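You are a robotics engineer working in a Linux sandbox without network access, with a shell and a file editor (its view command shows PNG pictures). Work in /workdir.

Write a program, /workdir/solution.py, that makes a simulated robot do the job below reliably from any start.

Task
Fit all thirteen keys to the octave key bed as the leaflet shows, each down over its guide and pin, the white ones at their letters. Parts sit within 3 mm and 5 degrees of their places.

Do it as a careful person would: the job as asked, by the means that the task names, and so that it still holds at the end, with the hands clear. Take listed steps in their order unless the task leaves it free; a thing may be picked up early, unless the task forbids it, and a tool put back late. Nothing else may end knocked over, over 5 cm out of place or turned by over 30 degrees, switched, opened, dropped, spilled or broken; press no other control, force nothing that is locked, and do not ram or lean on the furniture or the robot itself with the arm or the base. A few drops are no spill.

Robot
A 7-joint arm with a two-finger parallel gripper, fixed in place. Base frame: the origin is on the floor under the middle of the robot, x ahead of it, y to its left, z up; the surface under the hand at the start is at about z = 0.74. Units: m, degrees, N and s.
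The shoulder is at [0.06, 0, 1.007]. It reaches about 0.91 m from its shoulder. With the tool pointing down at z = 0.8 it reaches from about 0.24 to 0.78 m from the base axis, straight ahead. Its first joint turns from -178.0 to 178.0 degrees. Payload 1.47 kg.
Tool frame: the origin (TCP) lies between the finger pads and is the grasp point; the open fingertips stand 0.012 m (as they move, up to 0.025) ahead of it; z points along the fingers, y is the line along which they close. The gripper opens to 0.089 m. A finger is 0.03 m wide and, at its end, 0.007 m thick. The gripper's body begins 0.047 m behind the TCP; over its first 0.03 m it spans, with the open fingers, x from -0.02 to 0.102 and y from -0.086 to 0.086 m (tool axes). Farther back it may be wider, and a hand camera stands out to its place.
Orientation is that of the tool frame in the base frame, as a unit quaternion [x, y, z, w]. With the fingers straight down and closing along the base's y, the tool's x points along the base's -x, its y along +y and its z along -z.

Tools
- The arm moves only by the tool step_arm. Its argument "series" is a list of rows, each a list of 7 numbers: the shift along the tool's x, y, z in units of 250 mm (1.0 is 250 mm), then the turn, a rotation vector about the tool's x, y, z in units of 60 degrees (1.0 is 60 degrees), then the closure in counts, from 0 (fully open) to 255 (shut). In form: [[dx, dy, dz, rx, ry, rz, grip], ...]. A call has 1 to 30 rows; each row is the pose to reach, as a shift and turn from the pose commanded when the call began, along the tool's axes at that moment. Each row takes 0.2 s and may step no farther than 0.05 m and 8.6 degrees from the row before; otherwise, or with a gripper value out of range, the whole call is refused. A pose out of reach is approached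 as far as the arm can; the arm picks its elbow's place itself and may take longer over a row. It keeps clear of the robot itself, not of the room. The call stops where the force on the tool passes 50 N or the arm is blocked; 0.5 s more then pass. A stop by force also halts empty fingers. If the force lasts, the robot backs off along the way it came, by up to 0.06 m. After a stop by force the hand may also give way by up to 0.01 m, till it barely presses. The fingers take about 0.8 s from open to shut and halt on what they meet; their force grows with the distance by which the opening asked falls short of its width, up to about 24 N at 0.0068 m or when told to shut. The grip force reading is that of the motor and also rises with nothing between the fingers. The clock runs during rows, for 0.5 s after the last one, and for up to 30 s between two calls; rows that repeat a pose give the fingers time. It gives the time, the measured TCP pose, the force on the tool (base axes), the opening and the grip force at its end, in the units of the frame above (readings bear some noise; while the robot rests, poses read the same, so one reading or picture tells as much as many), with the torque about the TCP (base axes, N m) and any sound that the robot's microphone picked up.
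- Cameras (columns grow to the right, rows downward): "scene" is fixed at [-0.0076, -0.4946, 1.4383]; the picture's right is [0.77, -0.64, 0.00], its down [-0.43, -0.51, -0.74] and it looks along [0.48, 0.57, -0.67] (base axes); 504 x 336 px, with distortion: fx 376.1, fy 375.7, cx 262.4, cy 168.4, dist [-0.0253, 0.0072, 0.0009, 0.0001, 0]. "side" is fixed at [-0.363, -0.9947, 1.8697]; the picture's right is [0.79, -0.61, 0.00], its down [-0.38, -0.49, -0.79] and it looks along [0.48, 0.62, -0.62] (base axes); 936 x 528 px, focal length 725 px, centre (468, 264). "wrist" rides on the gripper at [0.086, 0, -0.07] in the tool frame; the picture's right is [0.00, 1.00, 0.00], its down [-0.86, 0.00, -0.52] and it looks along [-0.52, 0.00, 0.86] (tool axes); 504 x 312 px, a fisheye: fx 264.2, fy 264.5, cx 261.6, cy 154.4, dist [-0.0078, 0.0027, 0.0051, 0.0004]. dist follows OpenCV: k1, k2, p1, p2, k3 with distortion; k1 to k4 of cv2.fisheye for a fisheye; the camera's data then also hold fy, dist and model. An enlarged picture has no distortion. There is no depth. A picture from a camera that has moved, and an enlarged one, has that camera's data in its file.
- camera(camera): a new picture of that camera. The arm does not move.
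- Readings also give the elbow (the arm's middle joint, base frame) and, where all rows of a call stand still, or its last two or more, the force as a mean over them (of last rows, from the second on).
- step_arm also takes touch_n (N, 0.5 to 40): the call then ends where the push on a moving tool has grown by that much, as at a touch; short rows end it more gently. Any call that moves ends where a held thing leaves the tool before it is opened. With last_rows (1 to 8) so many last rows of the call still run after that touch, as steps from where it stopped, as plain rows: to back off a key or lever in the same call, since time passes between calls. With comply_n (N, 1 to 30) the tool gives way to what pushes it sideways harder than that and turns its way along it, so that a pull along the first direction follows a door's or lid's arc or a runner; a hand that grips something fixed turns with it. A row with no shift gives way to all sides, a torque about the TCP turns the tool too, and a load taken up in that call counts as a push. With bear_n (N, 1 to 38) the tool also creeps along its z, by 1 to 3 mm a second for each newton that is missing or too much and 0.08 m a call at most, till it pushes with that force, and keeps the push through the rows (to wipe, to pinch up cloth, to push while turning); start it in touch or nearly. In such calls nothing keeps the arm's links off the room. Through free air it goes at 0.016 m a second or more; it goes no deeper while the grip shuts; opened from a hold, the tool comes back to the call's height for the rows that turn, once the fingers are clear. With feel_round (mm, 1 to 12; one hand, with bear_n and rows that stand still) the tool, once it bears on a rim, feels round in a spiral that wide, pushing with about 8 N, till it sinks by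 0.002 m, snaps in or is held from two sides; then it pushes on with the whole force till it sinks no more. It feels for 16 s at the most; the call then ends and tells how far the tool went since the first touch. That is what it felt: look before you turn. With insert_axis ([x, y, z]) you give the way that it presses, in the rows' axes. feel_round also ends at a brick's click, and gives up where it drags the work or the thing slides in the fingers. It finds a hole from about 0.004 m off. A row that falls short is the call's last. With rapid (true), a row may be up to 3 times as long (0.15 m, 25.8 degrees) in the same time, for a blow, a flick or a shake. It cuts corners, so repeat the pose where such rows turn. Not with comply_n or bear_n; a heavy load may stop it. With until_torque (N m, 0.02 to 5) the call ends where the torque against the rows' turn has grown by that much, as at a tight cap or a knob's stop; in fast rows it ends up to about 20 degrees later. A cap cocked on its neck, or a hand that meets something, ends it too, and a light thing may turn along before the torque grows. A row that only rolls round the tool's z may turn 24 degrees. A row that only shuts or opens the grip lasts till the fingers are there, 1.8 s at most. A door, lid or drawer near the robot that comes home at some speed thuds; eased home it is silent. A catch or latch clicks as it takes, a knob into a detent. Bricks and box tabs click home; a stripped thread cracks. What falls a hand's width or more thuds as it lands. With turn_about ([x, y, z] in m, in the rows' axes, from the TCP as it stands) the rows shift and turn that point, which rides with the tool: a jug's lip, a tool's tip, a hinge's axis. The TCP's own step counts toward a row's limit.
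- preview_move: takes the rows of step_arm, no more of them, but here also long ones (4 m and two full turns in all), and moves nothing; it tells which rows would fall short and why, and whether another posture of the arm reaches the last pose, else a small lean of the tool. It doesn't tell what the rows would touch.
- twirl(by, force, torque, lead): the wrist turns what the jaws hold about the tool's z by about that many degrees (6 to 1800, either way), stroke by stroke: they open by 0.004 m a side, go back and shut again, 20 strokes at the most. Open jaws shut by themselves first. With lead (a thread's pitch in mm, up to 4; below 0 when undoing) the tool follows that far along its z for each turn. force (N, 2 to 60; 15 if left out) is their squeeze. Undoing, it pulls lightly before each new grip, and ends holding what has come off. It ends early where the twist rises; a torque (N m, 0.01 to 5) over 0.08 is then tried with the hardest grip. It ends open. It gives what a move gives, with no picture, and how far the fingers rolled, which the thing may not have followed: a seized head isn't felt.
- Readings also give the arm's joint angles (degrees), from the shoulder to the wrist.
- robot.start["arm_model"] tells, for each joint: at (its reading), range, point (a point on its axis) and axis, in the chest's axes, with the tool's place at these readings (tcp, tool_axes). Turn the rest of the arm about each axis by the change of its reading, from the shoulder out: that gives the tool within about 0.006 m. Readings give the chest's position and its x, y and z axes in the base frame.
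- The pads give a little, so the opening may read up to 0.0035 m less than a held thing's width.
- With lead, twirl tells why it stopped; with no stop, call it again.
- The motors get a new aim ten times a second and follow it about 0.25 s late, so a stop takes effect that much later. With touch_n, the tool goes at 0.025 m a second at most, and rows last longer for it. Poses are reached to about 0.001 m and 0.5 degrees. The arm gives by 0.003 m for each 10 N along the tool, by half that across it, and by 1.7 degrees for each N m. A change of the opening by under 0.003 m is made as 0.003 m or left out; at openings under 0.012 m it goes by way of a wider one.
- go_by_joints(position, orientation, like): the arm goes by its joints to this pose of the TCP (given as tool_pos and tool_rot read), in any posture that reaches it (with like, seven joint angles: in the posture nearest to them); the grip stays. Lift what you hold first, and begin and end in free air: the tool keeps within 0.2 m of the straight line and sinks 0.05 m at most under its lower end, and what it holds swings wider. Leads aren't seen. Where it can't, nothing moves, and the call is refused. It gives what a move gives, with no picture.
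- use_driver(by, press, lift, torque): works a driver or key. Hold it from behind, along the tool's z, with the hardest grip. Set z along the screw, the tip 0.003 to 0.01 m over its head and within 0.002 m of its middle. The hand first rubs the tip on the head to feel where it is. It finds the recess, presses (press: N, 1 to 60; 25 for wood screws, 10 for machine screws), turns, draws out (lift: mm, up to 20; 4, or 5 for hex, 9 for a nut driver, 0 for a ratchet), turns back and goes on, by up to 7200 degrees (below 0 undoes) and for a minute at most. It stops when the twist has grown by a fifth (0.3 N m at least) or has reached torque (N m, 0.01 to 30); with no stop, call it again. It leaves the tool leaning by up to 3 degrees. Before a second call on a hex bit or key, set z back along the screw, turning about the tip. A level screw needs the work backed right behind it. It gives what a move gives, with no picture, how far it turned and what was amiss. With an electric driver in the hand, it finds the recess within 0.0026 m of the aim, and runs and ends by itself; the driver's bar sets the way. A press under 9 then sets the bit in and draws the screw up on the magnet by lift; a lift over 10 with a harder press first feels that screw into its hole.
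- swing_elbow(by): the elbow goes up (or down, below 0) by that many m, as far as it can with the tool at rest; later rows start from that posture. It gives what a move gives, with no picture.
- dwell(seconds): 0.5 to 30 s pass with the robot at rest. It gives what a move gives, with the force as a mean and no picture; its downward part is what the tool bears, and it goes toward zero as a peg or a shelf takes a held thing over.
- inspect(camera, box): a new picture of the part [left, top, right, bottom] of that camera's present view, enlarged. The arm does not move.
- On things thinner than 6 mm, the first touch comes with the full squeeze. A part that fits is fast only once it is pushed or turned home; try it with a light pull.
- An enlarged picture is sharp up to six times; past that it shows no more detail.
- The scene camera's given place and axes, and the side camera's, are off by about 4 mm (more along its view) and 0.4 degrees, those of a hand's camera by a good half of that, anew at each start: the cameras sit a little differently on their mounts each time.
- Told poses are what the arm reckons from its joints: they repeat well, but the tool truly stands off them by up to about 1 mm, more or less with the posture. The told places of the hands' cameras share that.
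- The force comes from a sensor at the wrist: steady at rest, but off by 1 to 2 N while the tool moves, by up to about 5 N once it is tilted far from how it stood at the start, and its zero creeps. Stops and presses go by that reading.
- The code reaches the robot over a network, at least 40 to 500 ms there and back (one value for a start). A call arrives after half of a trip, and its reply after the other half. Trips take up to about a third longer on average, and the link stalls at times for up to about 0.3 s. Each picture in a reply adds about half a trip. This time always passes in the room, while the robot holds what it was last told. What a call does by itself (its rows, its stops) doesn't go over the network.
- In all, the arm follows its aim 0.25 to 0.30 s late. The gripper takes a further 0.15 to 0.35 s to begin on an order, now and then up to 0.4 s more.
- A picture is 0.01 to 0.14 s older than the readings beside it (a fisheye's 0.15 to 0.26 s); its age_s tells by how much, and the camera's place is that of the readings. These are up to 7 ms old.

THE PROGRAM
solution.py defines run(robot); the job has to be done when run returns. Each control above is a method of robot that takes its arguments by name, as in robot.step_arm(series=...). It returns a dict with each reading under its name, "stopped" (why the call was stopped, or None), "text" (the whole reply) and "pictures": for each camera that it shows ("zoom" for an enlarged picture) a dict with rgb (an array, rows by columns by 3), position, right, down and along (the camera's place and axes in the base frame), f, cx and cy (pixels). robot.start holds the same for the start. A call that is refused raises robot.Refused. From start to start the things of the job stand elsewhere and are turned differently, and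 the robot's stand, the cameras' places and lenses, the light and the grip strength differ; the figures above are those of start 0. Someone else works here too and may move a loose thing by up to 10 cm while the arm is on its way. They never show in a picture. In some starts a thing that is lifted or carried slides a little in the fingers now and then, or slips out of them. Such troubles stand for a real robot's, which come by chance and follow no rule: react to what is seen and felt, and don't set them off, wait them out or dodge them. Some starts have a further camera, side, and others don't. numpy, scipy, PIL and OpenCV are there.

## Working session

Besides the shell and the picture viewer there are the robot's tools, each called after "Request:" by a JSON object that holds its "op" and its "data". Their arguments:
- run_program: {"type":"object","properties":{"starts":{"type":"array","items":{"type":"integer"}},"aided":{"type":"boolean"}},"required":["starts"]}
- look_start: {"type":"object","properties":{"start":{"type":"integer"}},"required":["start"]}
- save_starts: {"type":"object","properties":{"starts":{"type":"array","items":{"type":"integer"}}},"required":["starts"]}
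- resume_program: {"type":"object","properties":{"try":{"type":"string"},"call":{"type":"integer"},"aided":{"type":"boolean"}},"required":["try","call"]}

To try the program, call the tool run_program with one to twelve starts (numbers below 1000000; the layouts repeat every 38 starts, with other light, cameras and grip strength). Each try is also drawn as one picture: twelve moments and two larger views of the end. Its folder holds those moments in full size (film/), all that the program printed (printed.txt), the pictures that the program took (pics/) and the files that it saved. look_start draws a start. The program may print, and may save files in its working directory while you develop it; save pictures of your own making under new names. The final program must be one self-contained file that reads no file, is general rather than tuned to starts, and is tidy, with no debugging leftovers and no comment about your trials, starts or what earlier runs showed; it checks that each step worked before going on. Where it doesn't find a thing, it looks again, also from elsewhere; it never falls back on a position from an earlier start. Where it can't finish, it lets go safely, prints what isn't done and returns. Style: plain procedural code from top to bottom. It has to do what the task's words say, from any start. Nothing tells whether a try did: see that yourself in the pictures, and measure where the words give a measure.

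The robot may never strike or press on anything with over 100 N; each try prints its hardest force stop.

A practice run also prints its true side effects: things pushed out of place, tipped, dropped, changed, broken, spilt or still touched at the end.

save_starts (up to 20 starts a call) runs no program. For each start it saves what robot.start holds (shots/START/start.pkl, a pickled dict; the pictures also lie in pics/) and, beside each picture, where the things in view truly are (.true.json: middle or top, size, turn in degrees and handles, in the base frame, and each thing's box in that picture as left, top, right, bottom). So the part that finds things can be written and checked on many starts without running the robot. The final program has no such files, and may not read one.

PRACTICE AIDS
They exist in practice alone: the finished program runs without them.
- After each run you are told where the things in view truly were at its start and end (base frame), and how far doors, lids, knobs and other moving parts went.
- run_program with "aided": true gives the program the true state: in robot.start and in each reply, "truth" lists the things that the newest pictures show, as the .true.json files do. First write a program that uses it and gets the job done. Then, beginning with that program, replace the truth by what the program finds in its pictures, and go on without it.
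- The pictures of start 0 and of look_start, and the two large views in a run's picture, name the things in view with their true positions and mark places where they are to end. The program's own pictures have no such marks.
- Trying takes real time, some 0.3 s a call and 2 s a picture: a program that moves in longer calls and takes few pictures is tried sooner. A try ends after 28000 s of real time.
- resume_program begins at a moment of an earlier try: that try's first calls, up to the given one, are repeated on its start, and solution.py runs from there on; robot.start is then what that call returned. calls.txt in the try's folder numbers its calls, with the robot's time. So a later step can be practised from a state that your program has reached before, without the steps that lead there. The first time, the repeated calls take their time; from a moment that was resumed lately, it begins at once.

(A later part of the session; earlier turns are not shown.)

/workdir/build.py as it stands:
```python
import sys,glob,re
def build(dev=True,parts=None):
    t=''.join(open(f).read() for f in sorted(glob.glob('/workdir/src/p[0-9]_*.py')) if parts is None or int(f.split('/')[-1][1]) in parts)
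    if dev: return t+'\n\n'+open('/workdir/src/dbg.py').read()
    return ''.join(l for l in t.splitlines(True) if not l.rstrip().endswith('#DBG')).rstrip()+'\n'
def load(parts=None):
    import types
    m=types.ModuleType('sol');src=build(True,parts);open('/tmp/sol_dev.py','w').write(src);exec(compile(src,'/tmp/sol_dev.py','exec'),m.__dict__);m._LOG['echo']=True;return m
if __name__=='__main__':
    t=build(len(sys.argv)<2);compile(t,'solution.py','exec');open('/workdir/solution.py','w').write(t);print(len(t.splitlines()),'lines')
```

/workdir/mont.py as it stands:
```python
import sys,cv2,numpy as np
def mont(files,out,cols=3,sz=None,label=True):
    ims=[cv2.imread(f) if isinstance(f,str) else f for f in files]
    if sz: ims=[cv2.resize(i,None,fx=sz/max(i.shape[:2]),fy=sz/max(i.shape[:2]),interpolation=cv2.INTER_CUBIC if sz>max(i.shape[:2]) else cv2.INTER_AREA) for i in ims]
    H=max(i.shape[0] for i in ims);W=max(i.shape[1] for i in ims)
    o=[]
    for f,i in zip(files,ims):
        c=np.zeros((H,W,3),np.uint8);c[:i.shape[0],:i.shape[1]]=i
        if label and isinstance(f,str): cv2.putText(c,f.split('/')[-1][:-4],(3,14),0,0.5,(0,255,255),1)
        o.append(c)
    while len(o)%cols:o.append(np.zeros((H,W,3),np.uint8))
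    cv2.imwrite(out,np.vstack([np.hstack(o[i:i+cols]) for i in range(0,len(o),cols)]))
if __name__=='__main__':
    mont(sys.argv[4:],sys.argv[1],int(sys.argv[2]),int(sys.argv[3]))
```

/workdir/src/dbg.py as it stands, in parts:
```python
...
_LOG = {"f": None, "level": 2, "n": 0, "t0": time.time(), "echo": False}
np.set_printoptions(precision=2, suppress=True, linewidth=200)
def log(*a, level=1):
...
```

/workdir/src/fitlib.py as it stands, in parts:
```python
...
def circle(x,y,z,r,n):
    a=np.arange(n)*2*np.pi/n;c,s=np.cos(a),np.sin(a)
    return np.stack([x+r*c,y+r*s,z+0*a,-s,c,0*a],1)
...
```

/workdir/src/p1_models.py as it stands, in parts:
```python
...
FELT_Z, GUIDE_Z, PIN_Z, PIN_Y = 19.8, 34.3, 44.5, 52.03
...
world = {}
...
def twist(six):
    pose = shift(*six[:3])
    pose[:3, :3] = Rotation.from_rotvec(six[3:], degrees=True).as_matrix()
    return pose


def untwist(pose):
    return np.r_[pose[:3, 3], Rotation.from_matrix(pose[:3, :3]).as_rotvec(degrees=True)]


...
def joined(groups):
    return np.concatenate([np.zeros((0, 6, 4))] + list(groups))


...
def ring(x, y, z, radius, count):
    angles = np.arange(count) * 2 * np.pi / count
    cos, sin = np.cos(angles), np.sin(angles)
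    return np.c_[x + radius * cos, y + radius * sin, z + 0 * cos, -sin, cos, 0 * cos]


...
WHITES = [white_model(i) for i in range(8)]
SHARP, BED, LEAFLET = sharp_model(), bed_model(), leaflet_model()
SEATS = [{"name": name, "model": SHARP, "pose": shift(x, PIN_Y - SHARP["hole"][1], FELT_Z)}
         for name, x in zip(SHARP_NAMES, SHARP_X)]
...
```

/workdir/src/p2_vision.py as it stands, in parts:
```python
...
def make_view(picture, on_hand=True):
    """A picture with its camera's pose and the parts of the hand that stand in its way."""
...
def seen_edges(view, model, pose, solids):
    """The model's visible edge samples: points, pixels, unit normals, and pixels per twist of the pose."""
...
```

```bash
cd /workdir && sed -i 's/np.set_printoptions(precision=2, suppress=True, linewidth=200)/np.set_printoptions(precision=2, suppress=True, linewidth=200, legacy="1.25")/' src/dbg.py; grep -v -e follow -e '] bar' -e kept -e '  miss' runs/009_start5/log.txt | sed 's/np.float64//g' | cut -c1-230 | sed -n 27,110p; cd runs/009_start5/dbg; python3 /workdir/mont.py /workdir/tmp/m.png 4 400 002* 003* 011* 012* 013* 014* 015* 016* 017* 018* 019* 020*
```

```text
[50.4|25] travel [ 551.85   28.5  1033.45  -13.82  -27.75  -26.48] 2 12
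[55.0|27] keys [('high C', (0.74), 638, 305, -86), ('G', (0.75), 491, 213, -92), ('sharp', (0.85), 549, 260, -96)]
[55.0|27] travel [ 325.41   48.53 1033.45  -22.49  -21.33  -46.51] 2 8
[58.7|29] keys [('B', (0.88), 429, 342, -92), ('G', (0.91), 491, 212, -92), ('sharp', (0.77), 550, 260, -95), ('sharp', (0.94), 345, 277, 127)]
[58.7|29] travel [ 183.36   28.63 1023.48  -26.1   -21.96  -22.43] 2 5
[61.8|31] keys [('D', (0.95), 323, 71, -173), ('F', (0.91), 371, -247, -95), ('low C', (0.9), 308, -100, 180), ('sharp', (0.76), 358, -201, -91)]
[61.8|31] travel [ 687.92   24.55 1033.45    4.03  -30.74    7.47] 2 13
[66.6|33] keys [('high C', (0.98), 637, 306, -86)]
[66.6|33] travel [ 689.69  -23.2  1033.45   13.21  -28.04   25.22] 2 14
[71.7|35] keys [('sharp', (0.81), 640, -306, -116)]
[71.7|35] travel [ 479.77  -40.44 1033.45   20.93  -22.87   42.46] 2 8
[75.5|37] keys [('F', (0.91), 372, -246, -95), ('E', (0.82), 558, -132, -100), ('A', (0.87), 566, -236, -83), ('sharp', (0.98), 640, -307, -116), ('sharp', (0.93), 579, -190, -95), ('sharp', (0.99), 359, -200, -90)]
[75.5|37] ===== C sharp
[75.5|37] grip sharp 0.00 [ -0.    -5.    38.17 127.28 127.28   0.  ] 21.50
[75.5|37] travel [356.   -34.25 862.35   0.02  -0.01  33.99] 2 6
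[78.9|39] confirm sharp [(0.82), (0.72)] [ 0.66 -0.4  -0.34 -0.   -0.02 -0.02]
[78.9|39] travel [356.03 -34.37 819.01  -0.    -0.02  34.09] 2 2
[85.8|42] gripped 11.50 11.50 28.10 [ 0.23  0.32 -0.19  0.13 -0.13  0.06]
[87.4|43] travel [452.    12.13 848.84   0.01   0.22 -10.12] 2 10
[92.2|46] in hand [0.76, 0.75, 0.74, 0.7, 0.74] 68 change [ 0.46 -1.69 -2.57  1.03 -0.03  0.01] off usual [ 0.46 -1.83 -2.75  1.16 -0.03  0.01]
[92.2|46] bed from here 0.83 109 [-0.41 -0.41 -0.25  0.02 -0.02  0.16]
[94.0|47]   at 54.80 hole [-0.34 -0.27 -0.22] pocket [-0.48 -0.27 -0.33] F [-0.2, 0.1, 0.1] [-0.02  0.02 -0.01]
[95.5|48]   at 47.00 hole [-0.16 -0.29  0.37] pocket [-0.47 -0.29  0.08] F [-0.2, 0.1, -0.1] [-0.02  0.03 -0.01]
[97.0|49] touched at [42.57 42.29] [-0.35  0.13 -0.66  0.13]
[99.7|52] in hand [0.81, 0.79, 0.69, 0.76, 0.76] 68 change [ 0.03 -0.02 -0.09  0.06  0.02  0.  ] off usual [ 0.49 -1.84 -2.84  1.22 -0.01  0.02]
[99.7|52] bed from here 0.76 127 [-0.36 -0.    0.15  0.01 -0.02  0.06]
[101.5|53]   at 54.80 hole [-0.07 -0.09 -0.02] pocket [-0.08 -0.09  0.27] F [-0.2, 0.3, -0.2] [-0.04  0.02 -0.01]
[102.9|54]   at 47.00 hole [-0.08 -0.08 -0.52] pocket [-0.08 -0.07 -0.23] F [-0.2, 0.0, 0.1] [-0.    0.03 -0.01]
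[104.4|55]   at 41.30 hole [0.42 0.38 0.86] pocket [0.25 0.38 0.8 ] F [0.2, -0.4, 1.9] [-0.04  0.12  0.02]
[105.7|56] touched at [42.14 41.92] [-0.17  0.48 -0.17  0.48]
[108.5|59] in hand [0.76, 0.76, 0.68, 0.78, 0.76] 68 change [ 0.    0.03  0.23 -0.11  0.03  0.  ] off usual [ 0.49 -1.81 -2.61  1.11  0.02  0.02]
[108.5|59] bed from here 0.85 121 [-0.14 -0.4  -0.22  0.02 -0.02  0.15]
[110.2|60]   at 54.80 hole [ 0.55 -1.01  0.04] pocket [ 0.26 -0.01  0.02] F [-0.1, 0.2, -0.1] [-0.03  0.01 -0.01]
[111.4|61]   at 54.80 hole [-0.52 -0.57  0.05] pocket [-0.65  0.43  0.02] F [-0.1, 0.0, 0.1] [-0.    0.02  0.  ]
[113.0|62]   at 47.00 hole [-0.33 -0.27 -0.35] pocket [-0.62  0.73 -0.38] F [0.0, 0.3, 0.0] [-0.04 -0.01 -0.01]
[114.2|63]   at 47.00 hole [ 0.78  0.22 -0.33] pocket [ 1.33  1.22 -0.01] F [-0.3, 0.2, -0.1] [-0.04  0.05  0.  ]
[115.4|64]   at 47.00 hole [0.49 0.1  0.25] pocket [0.19 1.1  0.22] F [0.0, 0.1, 0.1] [-0.01 -0.    0.  ]
[116.8|65]   at 41.30 hole [0.01 0.78 1.52] pocket [-0.29  1.79  1.16] F [0.1, 0.3, 2.5] [-0.03  0.12 -0.01]
[118.0|66]   at 41.30 hole [-0.31  0.13  1.64] pocket [0.08 1.13 1.62] F [0.0, -0.7, 3.5] [-0.07  0.17  0.03]
[119.3|67] touched at [42.54 42.52] [-0.43  0.63 -0.04  0.63]
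[122.0|70] in hand [0.75, 0.72, 0.76, 0.75, 0.78] 68 change [-0.02 -0.13 -0.92  0.48 -0.01 -0.02] off usual [ 0.47 -1.92 -3.53  1.58  0.   -0.  ]
[122.0|70] bed from here 0.78 125 [-0.45  0.71  0.3  -0.01 -0.01 -0.03]
[123.8|71]   at 54.80 hole [0.36 0.71 0.55] pocket [ 0.12 -0.29  0.78] F [-0.1, 0.3, 0.0] [-0.04  0.02  0.  ]
[125.3|72]   at 47.00 hole [ 0.24 -0.06 -0.34] pocket [ 0.17 -1.06  0.06] F [-0.3, 0.1, 0.0] [-0.01  0.04  0.  ]
[126.8|73] touched at [41.75 41.98] [-0.48 -1.44 -0.55 -1.44]
[129.6|76] in hand [0.76, 0.79, 0.81, 0.81, 0.79] 68 change [-0.05 -0.11 -0.42  0.14  0.02 -0.04] off usual [ 0.42 -2.02 -3.96  1.73  0.02 -0.04]
[129.6|76] bed from here 0.86 128 [-0.33 -0.54 -0.19  0.03 -0.03  0.16]
[129.6|76] TROUBLE C sharp the key sits badly in the fingers
[129.6|76] lay down at [ 398.47 -138.29  739.73   -0.     -0.   -112.22]
[129.6|76] travel [363.92 -22.16 851.92  -0.02   1.73  -0.02] 2 7
[132.7|78] in hand [0.73, 0.74, 0.8, 0.69, 0.79] 70 change [ 0.09  0.5   1.66 -0.34 -0.03  0.06] off usual [ 0.5  -1.57 -2.28  1.39 -0.    0.02]
[136.9|80] laid [ 0.27  0.11 -1.96 -0.1  -0.18  0.1 ]
[140.4|82] grip sharp 0.00 [ -0.    -5.    38.17 127.28 127.28   0.  ] 21.50
[140.4|82] travel [360.74 -22.27 862.9   -0.    -0.     0.14] 2 1
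[141.9|84] confirm sharp [(0.58)] [-0.33  1.75 -0.52  0.04 -0.01 -0.41]
[141.9|84] TROUBLE C sharp the key is not where it was
[141.9|84] travel [ 290.43  -29.21 1033.45   16.07  -26.51   31.23] 2 8
[145.3|86] keys [('E', (0.74), 557, -133, -100), ('low C', (0.75), 309, -100, 180), ('F', (0.84), 372, -247, -95), ('A', (0.8), 565, -236, -83), ('sharp', (0.78), 578, -190, -95)]
[145.3|86] travel [ 316.67  -42.98 1033.45   21.92  -21.92   44.99] 2 2
[147.9|88] keys [('F', (0.99), 372, -247, -95), ('low C', (0.95), 309, -100, 180), ('sharp', (0.86), 401, -139, -112)]
[147.9|88] grip sharp 0.00 [ -0.    -5.    38.17 127.28 127.28   0.  ] 21.50
[147.9|88] travel [651.34 -27.88 862.59   0.01   0.02   2.19] 2 10
[152.1|90] confirm sharp [(0.73), (0.43)] [-0.27 -0.88 -0.34  0.04 -0.   -0.27]
[152.1|90] travel [650.42 -27.85 819.25   0.01  -0.02   1.9 ] 2 2
[158.9|93] gripped 11.50 11.50 28.40 [-0.   -0.31 -0.05 -0.03 -0.13  0.18]
[160.6|94] travel [451.78  12.14 848.7    0.01   0.21 -10.12] 2 12
[165.7|97] in hand [0.73, 0.76, 0.71, 0.73, 0.67] 70 change [ 0.51 -1.47 -3.03  1.22 -0.19  0.02] off usual [ 0.51 -1.37 -3.07  1.35 -0.19  0.02]
[165.7|97] bed from here 0.85 116 [-0.22 -0.47 -0.09  0.02 -0.02  0.16]
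[167.4|98]   at 54.80 hole [-0.65 -0.33  0.05] pocket [-0.96 -0.32 -0.19] F [-0.2, 0.2, 0.0] [-0.03  0.03  0.  ]
[168.7|99]   at 54.80 hole [ 0.42  0.12 -0.05] pocket [ 0.95  0.12 -0.29] F [-0.1, 0.2, -0.1] [-0.04  0.02  0.  ]
[170.0|100]   at 54.80 hole [-0.01  0.57 -0.04] pocket [-0.33  0.57 -0.11] F [-0.1, 0.2, -0.1] [-0.03  0.02  0.  ]
[171.4|101]   at 47.00 hole [-0.04  0.08  0.36] pocket [-0.35  0.08  0.29] F [-0.2, 0.1, 0.2] [-0.02  0.04  0.  ]
[172.9|102]   at 41.30 hole [-0.32  0.86  0.84] pocket [-0.63  0.86  0.43] F [0.2, 0.1, 1.3] [-0.02  0.13  0.  ]
[174.2|103]   at 41.30 hole [ 0.11 -1.12 -0.74] pocket [-0.21 -1.12 -0.81] F [-0.4, 0.1, 0.1] [-0.02  0.04  0.  ]
[175.4|104]   at 41.30 hole [ 0.05 -1.28 -0.41] pocket [ 0.42 -1.28  0.03] F [-2.8, -0.6, 0.4] [-0.07 -0.03  0.03]
[176.7|105]   at 41.30 hole [-0.05 -1.27 -0.51] pocket [ 0.32 -1.27 -0.07] F [-2.7, -0.5, 0.3] [-0.06 -0.04  0.03]
[177.9|106]   at 41.30 hole [ 0.12 -1.26 -0.59] pocket [-0.02 -1.25  0.01] F [-4.5, 0.0, 0.3] [-0.03 -0.09  0.  ]
[180.8|108] touched at [37.19 37.63] [-0.   -1.36 -0.15 -1.36]
[183.5|111] in hand [0.74, 0.74, 0.73, 0.74, 0.77] 70 change [-0.03 -0.14 -0.8   0.35  0.06 -0.02] off usual [ 0.48 -1.49 -3.88  1.7  -0.13  0.  ]
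[183.5|111] bed from here 0.75 127 [-0.45  0.43  0.13  0.01 -0.01 -0.01]
[185.4|112]   at 54.80 hole [-0.46 -0.24 -0.09] pocket [-0.37 -0.24 -0.17] F [-0.1, 0.0, -0.1] [-0.    0.02 -0.01]
[186.8|113]   at 47.00 hole [-0.36 -0.13  0.51] pocket [-0.27 -0.13  0.43] F [-0.2, 0.2, -0.1] [-0.03  0.03  0.  ]
[188.3|114]   at 41.30 hole [-0.46 -0.12  0.31] pocket [-0.37 -0.12  0.23] F [-0.3, 0.5, -0.2] [-0.07  0.04 -0.01]
[189.6|115] touched at [41.51 41.43] [-0.55  0.38 -0.46  0.38]Traceback (most recent call last):
  File "/workdir/mont.py", line 14, in <module>
    mont(sys.argv[4:],sys.argv[1],int(sys.argv[2]),int(sys.argv[3]))
    ~~~~^^^^^^^^^^^^^^^^^^^^^^^^^^^^^^^^^^^^^^^^^^^^^^^^^^^^^^^^^^^^
  File "/workdir/mont.py", line 4, in mont
    if sz: ims=[cv2.resize(i,None,fx=sz/max(i.shape[:2]),fy=sz/max(i.shape[:2]),interpolation=cv2.INTER_CUBIC if sz>max(i.shape[:2]) else cv2.INTER_AREA) for i in ims]
                                            ^^^^^^^
AttributeError: 'NoneType' object has no attribute 'shape'
```

```bash
cd /workdir/runs/009_start5; ls; ls dbg | head -60 | tr '\n' ' '; cd dbg; python3 /workdir/mont.py /workdir/tmp/m.png 2 760 002*.jpg 003*.jpg 019*.jpg 020*.jpg
```

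```text
calls.txt
dbg
film
film.png
log.txt
pics
printed.txt
solution.py
001_bed.jpg 001_bed.pkl 002_leaflet.jpg 002_leaflet.pkl 003_leaflet.jpg 003_leaflet.pkl 004_calib.jpg 004_calib.pkl 005_calib.jpg 005_calib.pkl 006_calib.jpg 006_calib.pkl 007_calib.jpg 007_calib.pkl 008_calib.jpg 008_calib.pkl 009_calib.jpg 009_calib.pkl 010_calib.jpg 010_calib.pkl 011_keys.jpg 011_keys.pkl 012_keys.jpg 012_keys.pkl 013_keys.jpg 013_keys.pkl 014_keys.jpg 014_keys.pkl 015_keys.jpg 015_keys.pkl 016_keys.jpg 016_keys.pkl 017_keys.jpg 017_keys.pkl 018_keys.jpg 018_keys.pkl 019_confirm.jpg 019_confirm.pkl 020_seat.jpg 020_seat.pkl 021_seat.jpg 021_seat.pkl 022_seat.jpg 022_seat.pkl 023_seat.jpg 023_seat.pkl 024_seat.jpg 024_seat.pkl 025_laying.jpg 025_laying.pkl 026_confirm.jpg 026_confirm.pkl 027_keys.jpg 027_keys.pkl 028_keys.jpg 028_keys.pkl 029_confirm.jpg 029_confirm.pkl 030_seat.jpg 030_seat.pkl 
```

View /workdir/tmp/m.png

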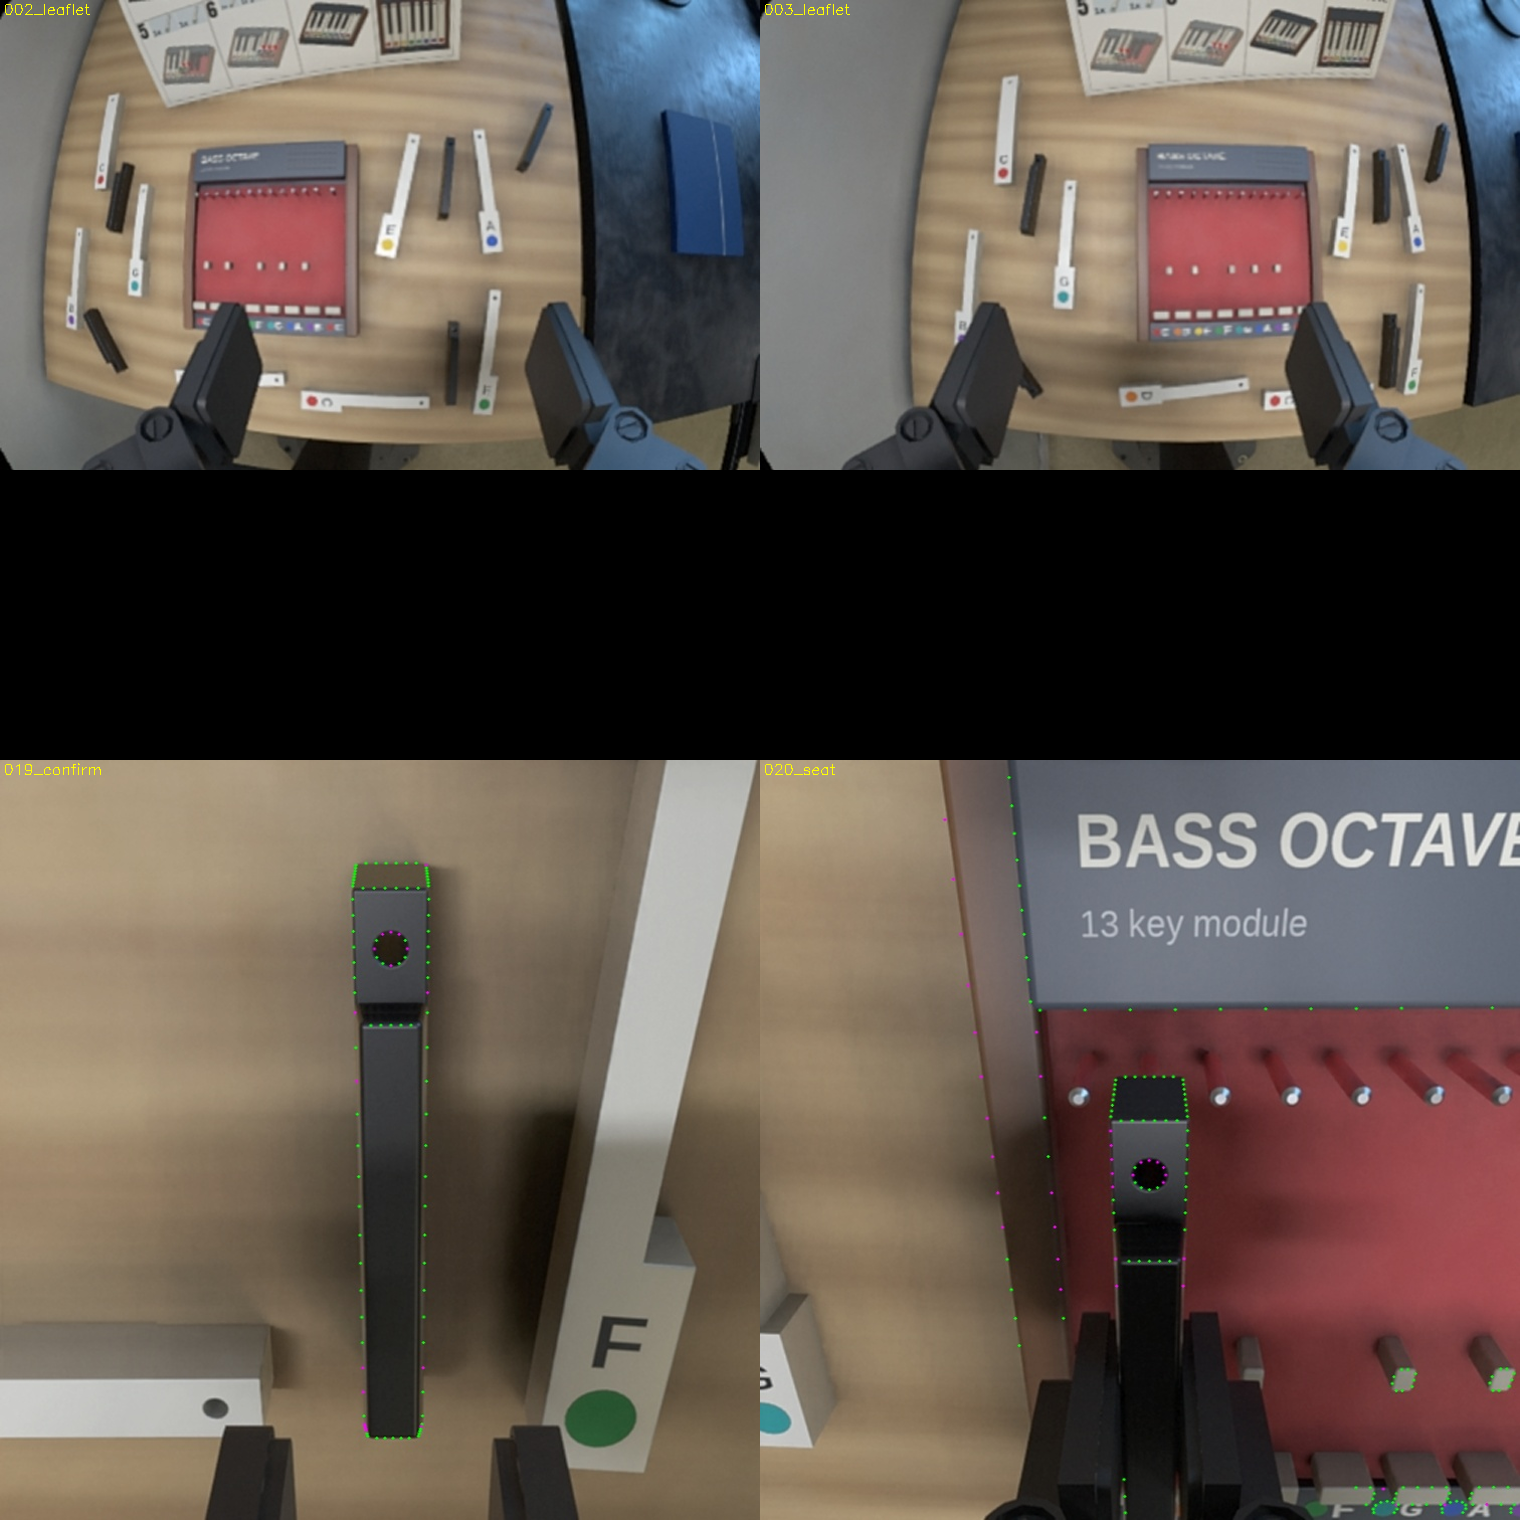

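```bash
cd /workdir && ls runs/009_start5/pics | head -50 | tr '\n' ' '; cat > replay.py <<'E'
"""Load kept views of a run: views(run) -> list of (name, view, items, state); sets world."""
import sys,glob,os,json,pickle; sys.path.insert(0,'/workdir')
from build import load
m=load();globals().update({k:v for k,v in m.__dict__.items() if not k.startswith('__')})
MODELS={x['name']:x for x in WHITES+[SHARP]};MODELS['bed']=BED
def kept(f):
    slim,items,st=pickle.load(open(f,'rb'))
    world.update({k:st[k] for k in ("bed","leaflet","wall","eye","mount","table","doubt","reading")})
    world['fitted']=[s for s in SEATS if s['name'] in st['fitted']]
    world['loose']=[{'model':MODELS[n],'pose':p,'score':1,'round':0} for n,p in st['loose']]
    world['held']=st['held'] and {'model':MODELS[st['held'][0]],'pose':st['held'][1]}
    v=make_view(slim['lens']);return v,[(MODELS[n],p,s) for n,p,s in items]
def show(view,items,box=None,sc=4,gamma=.6):
    im=np.uint8(255*(view['rgb'][:,:,::-1]/255)**gamma)
    x0,y0,x1,y1=box or (0,0,im.shape[1],im.shape[0])
    im=cv2.resize(im[y0:y1,x0:x1],None,fx=sc,fy=sc,interpolation=cv2.INTER_CUBIC)
    for (model,pose,solids),c in zip(items,[(0,255,0),(255,0,255),(0,255,255)]*9):
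        _,sp,_,_=seen_edges(view,model,pose,solids)
        for p in (sp-(x0,y0)+.5)*sc-.5: cv2.circle(im,(int(p[0]*16),int(p[1]*16)),20,c,-1,cv2.LINE_AA,4)
    return im
E
cat > /tmp/t4.py <<'E'
from replay import *
v,it=kept('runs/009_start5/dbg/020_seat.pkl');print(v['rgb'].shape,v['lens']['f'])
P=it[0][1]@inv(twist([0,-1.69,-2.57,1.03,0,0]))
a=show(v,[(SHARP,P,joined([]))],(205,200,315,420),6)
v,it=kept('runs/009_start5/dbg/030_seat.pkl')
P=it[0][1]@inv(twist([0,-1.47,-3.03,1.22,0,0]))
b=show(v,[(SHARP,P,joined([]))],(205,200,315,420),6)
cv2.imwrite('tmp/m.png',np.hstack([a,b]))
E
PYTHONPATH=. python3 /tmp/t4.py
```

```text
000_scene.json 000_scene.png 000_side.json 000_side.png 000_wrist.json 000_wrist.png 004_zoom.json 004_zoom.png 006_wrist.json 006_wrist.png 009_wrist.json 009_wrist.png 011_zoom.json 011_zoom.png 014_zoom.json 014_zoom.png 016_zoom.json 016_zoom.png 019_zoom.json 019_zoom.png 021_zoom.json 021_zoom.png 024_zoom.json 024_zoom.png 026_zoom.json 026_zoom.png 029_zoom.json 029_zoom.png 031_zoom.json 031_zoom.png 034_zoom.json 034_zoom.png 036_zoom.json 036_zoom.png 039_zoom.json 039_zoom.png 041_zoom.json 041_zoom.png 044_zoom.json 044_zoom.png 047_zoom.json 047_zoom.png 050_zoom.json 050_zoom.png 059_zoom.json 059_zoom.png 066_zoom.json 066_zoom.png 074_zoom.json 074_zoom.png Traceback (most recent call last):
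  File "/tmp/t4.py", line 1, in <module>
    from replay import *
  File "/workdir/replay.py", line 4, in <module>
    m=load();globals().update({k:v for k,v in m.__dict__.items() if not k.startswith('__')})
  File "/workdir/build.py", line 8, in load
    m=types.ModuleType('sol');src=build(True,parts);open('/tmp/sol_dev.py','w').write(src);exec(compile(src,'/tmp/sol_dev.py','exec'),m.__dict__);m._LOG['echo']=True;return m
                                                                                           ~~~~^^^^^^^^^^^^^^^^^^^^^^^^^^^^^^^^^^^^^^^^^^^^^^^^^^
  File "/tmp/sol_dev.py", line 9, in <module>
    import cv2
ModuleNotFoundError: No module named 'cv2'
```

View /workdir/tmp/m.png

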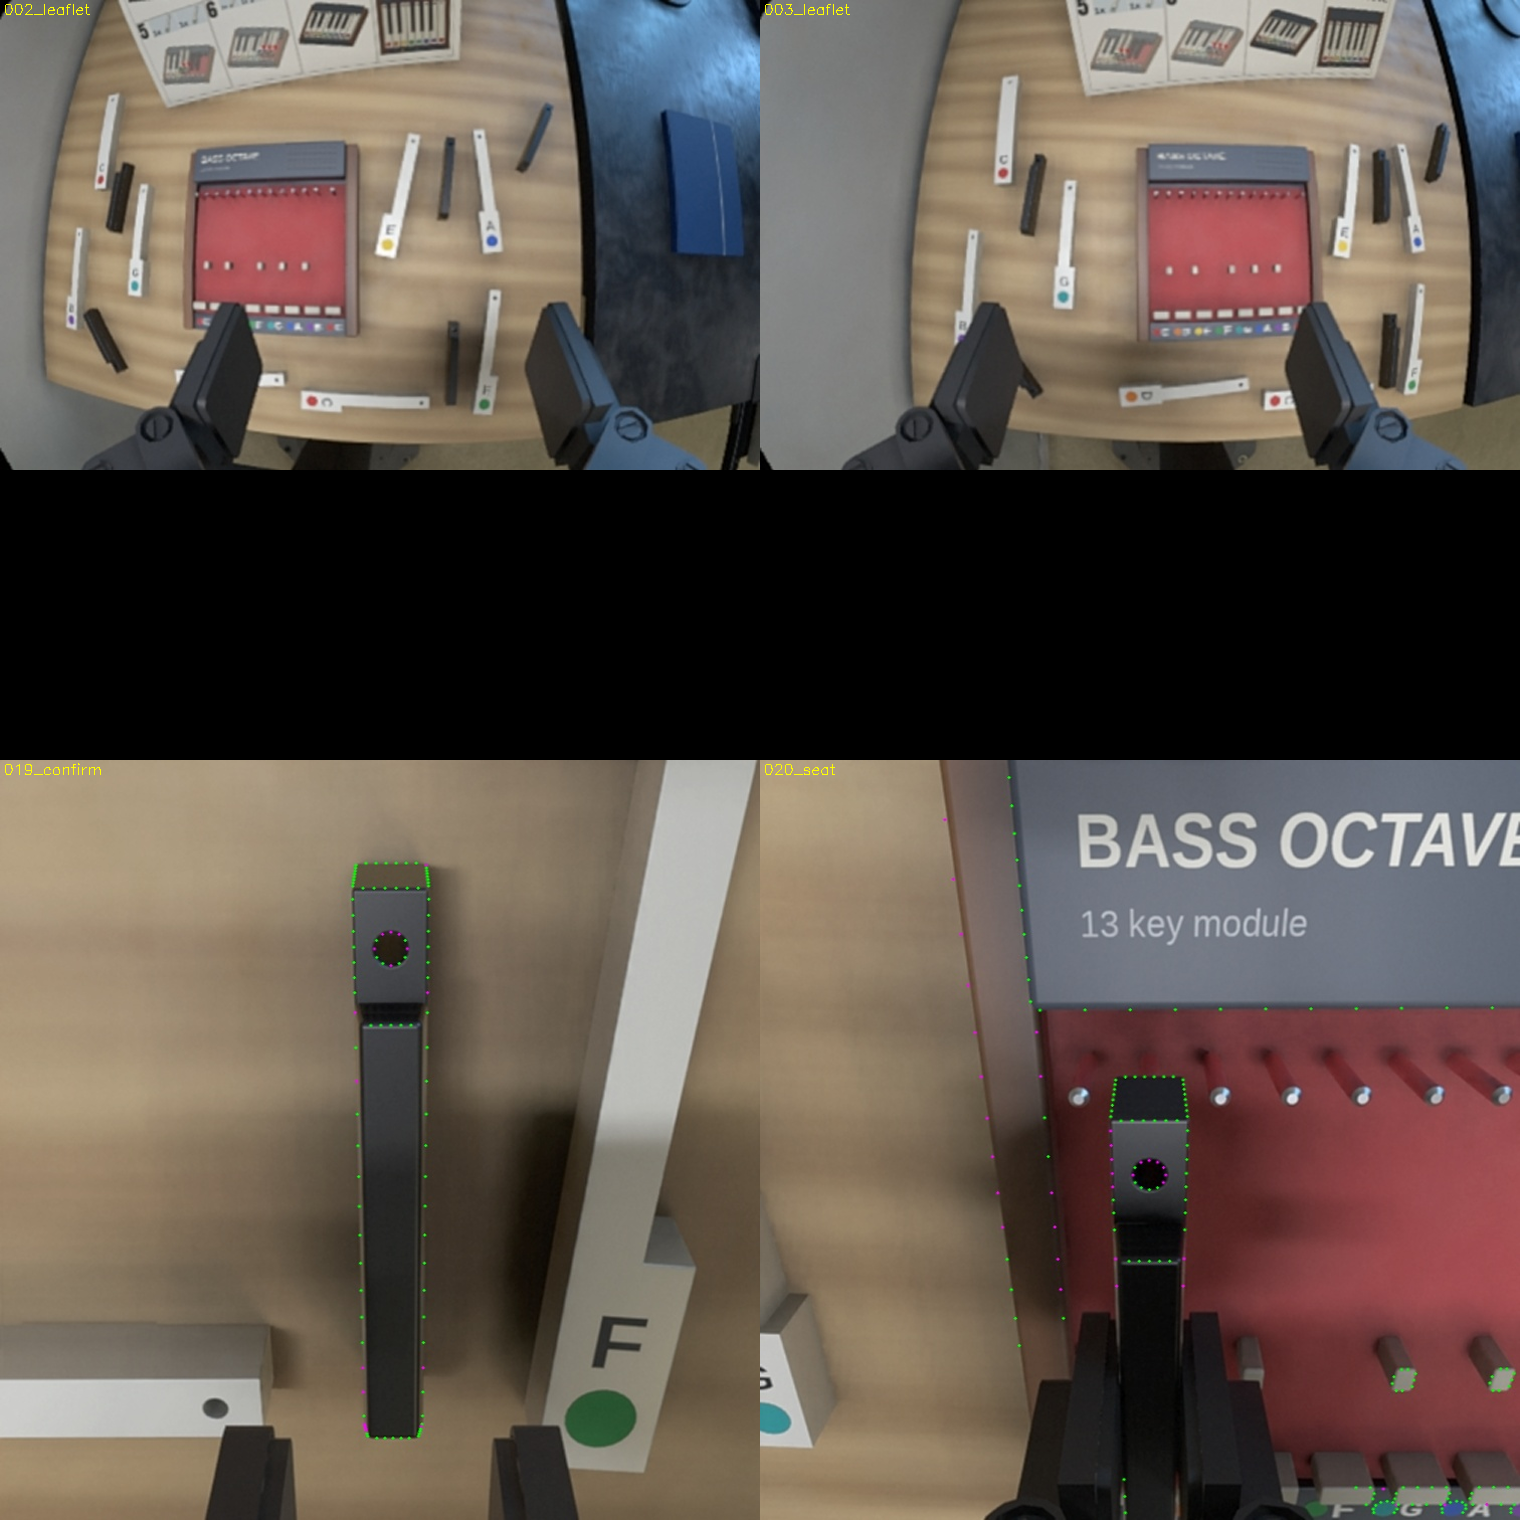

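```bash
cd /workdir; python3 - < /tmp/t4.py
```

```text
(504, 504, 3) 440.4
```

View /workdir/tmp/m.png

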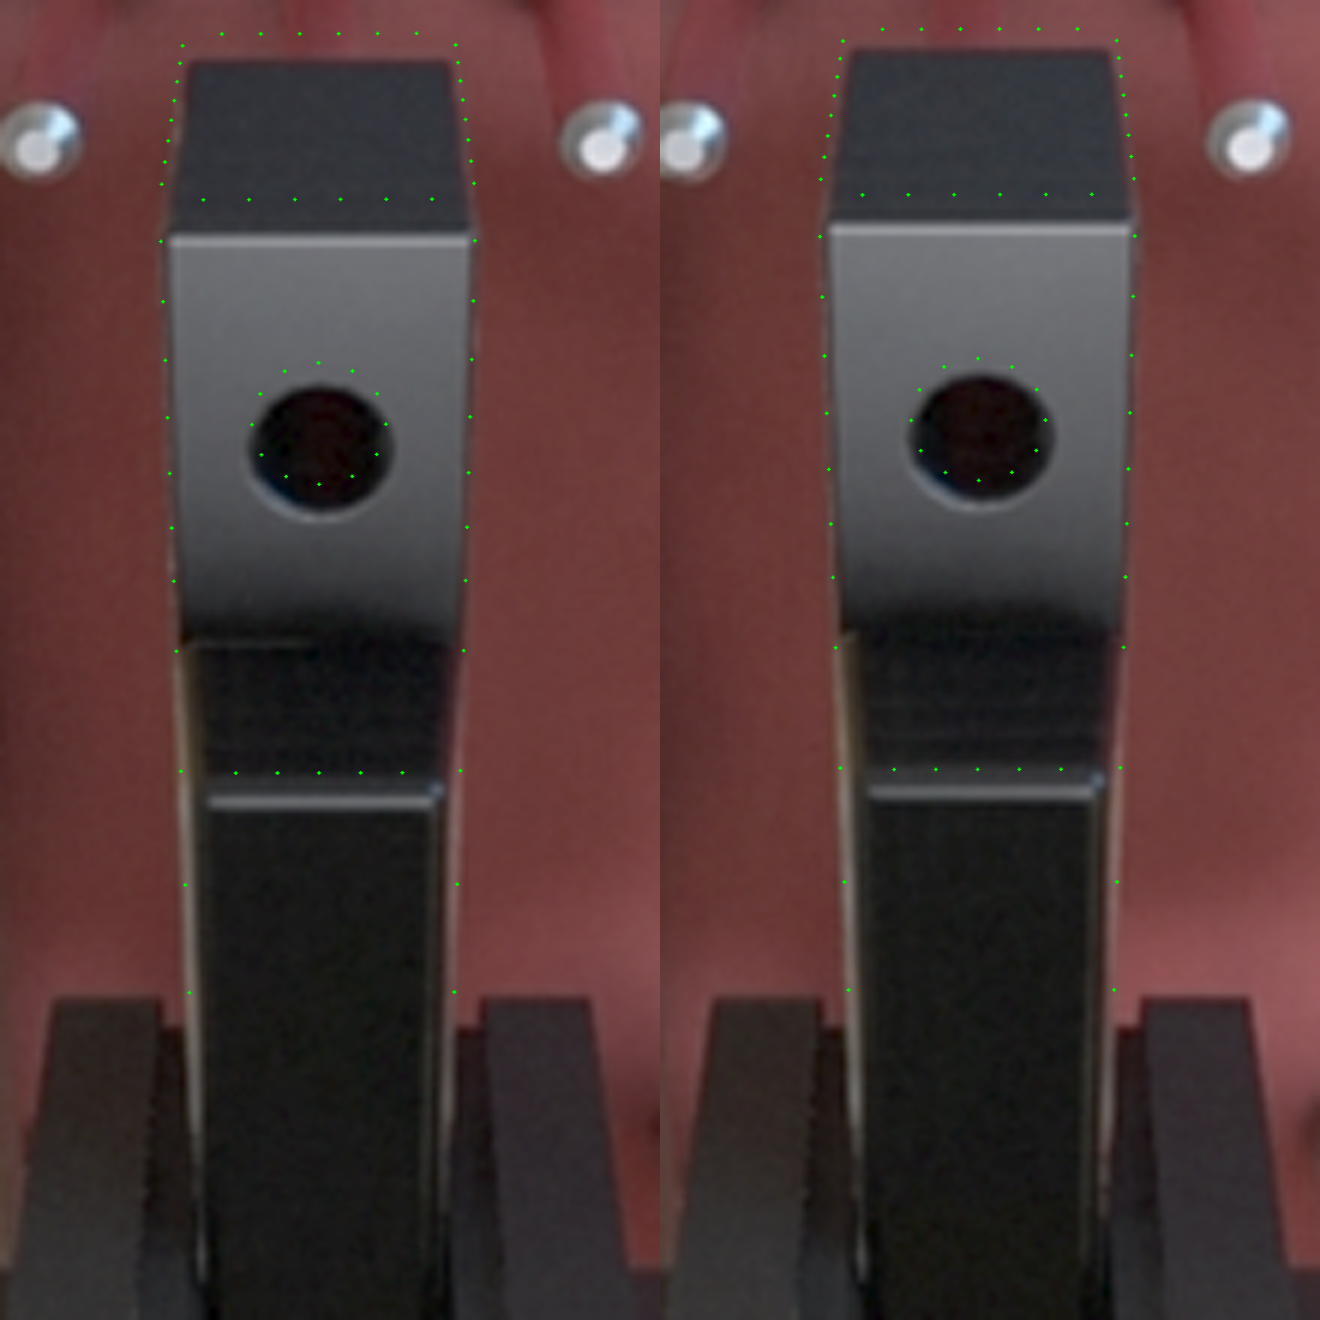

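```bash
cd /workdir && cat > /tmp/t4.py <<'E'
from replay import *
PINS={'edges':np.vstack([ring((s['pose'][0,3]+s['model']['hole'][0]),PIN_Y,z,r,12) for s in SEATS for z,r in((PIN_Z,1),(PIN_Z-1,2))]),'outer_only':None,'solids':joined([])}
ims=[]
for n in ('020','030'):
    v,it=kept(f'runs/009_start5/dbg/{n}_seat.pkl')
    ims.append(show(v,[(PINS,it[1][1],joined([])),(BED,it[1][1],joined([]))],(150,150,500,245),4))
ims.append(show(v,[(BED,it[1][1],joined([]))],(150,370,500,504),4))
cv2.imwrite('tmp/m.png',np.vstack(ims))
print(untwist(world['mount']))
E
python3 - < /tmp/t4.py; grep -n follow runs/009_start5/log.txt | sed -n 19,27p | cut -c1-220
```

```text
[ 85.1    0.13 -69.5  -24.37 -24.42  87.67]
242:[75.5|36] follow 10 {} miss [-0.09  0.26 -0.11  0.03 -0.01  0.  ] q [-16.0, -16.4, -30.3, 129.5, 20.7, 45.5, -60.9] F [0.0, 0.1, 0.2] [-0.01, 0.04, -0.01] op 0.09 
271:[78.9|38] follow 8 {} miss [-0.08  0.86 -0.35  0.11 -0.02  0.08] q [-20.5, -12.8, -13.9, 148.8, -4.4, 43.8, -30.7] F [0.0, -0.1, 0.4] [0.01, -0.01, 0.0] op 0.02 
276:[81.0|40] follow 4 {} miss [ 0.23  0.12  0.11  0.13 -0.13  0.06] q [-20.0, -6.0, -14.7, 151.2, -2.6, 34.7, -32.2] F [-0.1, 0.2, 0.4] [-0.02, -0.02, 0.01] op 0.02 
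278:[83.7|41] follow 4 {'touch_n': 3} miss [ 0.13  0.22  0.01  0.13 -0.13  0.06] q [-19.5, 1.8, -14.7, 152.4, 1.1, 26.0, -35.0] F [-0.2, 0.1, 0.1] [-0.02, -0.03, 0.0] op 0.02 
279:[85.8|42] follow 3 {} miss [ 0.23  0.32 -0.19  0.13 -0.13  0.06] q [-19.5, 1.8, -14.8, 152.4, 1.1, 26.0, -34.9] F [-0.1, 0.0, 0.3] [-0.01, 0.0, 0.01] op 0.01 
281:[87.4|43] follow 4 {} miss [ 0.23  0.12 -0.3   0.13 -0.13  0.06] q [-20.0, -11.0, -14.6, 149.6, -4.1, 41.2, -31.0] F [-0.1, 0.4, -0.1] [-0.06, -0.02, 0.0] op 0.01 
283:[90.7|44] follow 12 {} miss [-0.5  -0.31  0.04  0.14  0.22  0.07] q [3.5, 6.5, 8.7, 130.5, -1.3, 43.1, 11.1] F [-0.1, 0.2, -0.1] [-0.03, -0.02, 0.01] op 0.01 
285:[92.2|45] follow 3 {} miss [-0.29 -0.11 -0.16  0.14  0.22  0.07] q [3.6, 7.9, 8.6, 131.0, -1.6, 41.2, 11.3] F [-0.1, 0.1, -0.2] [-0.02, -0.02, 0.01] op 0.01 
289:[94.0|47] follow 2 {} miss [-0.32 -0.55  0.29 -0.19  0.08  0.1 ] q [3.8, 9.0, 8.6, 129.6, -2.0, 42.6, 11.7] F [-0.2, 0.1, 0.1] [-0.02, -0.02, 0.01] op 0.01 
```

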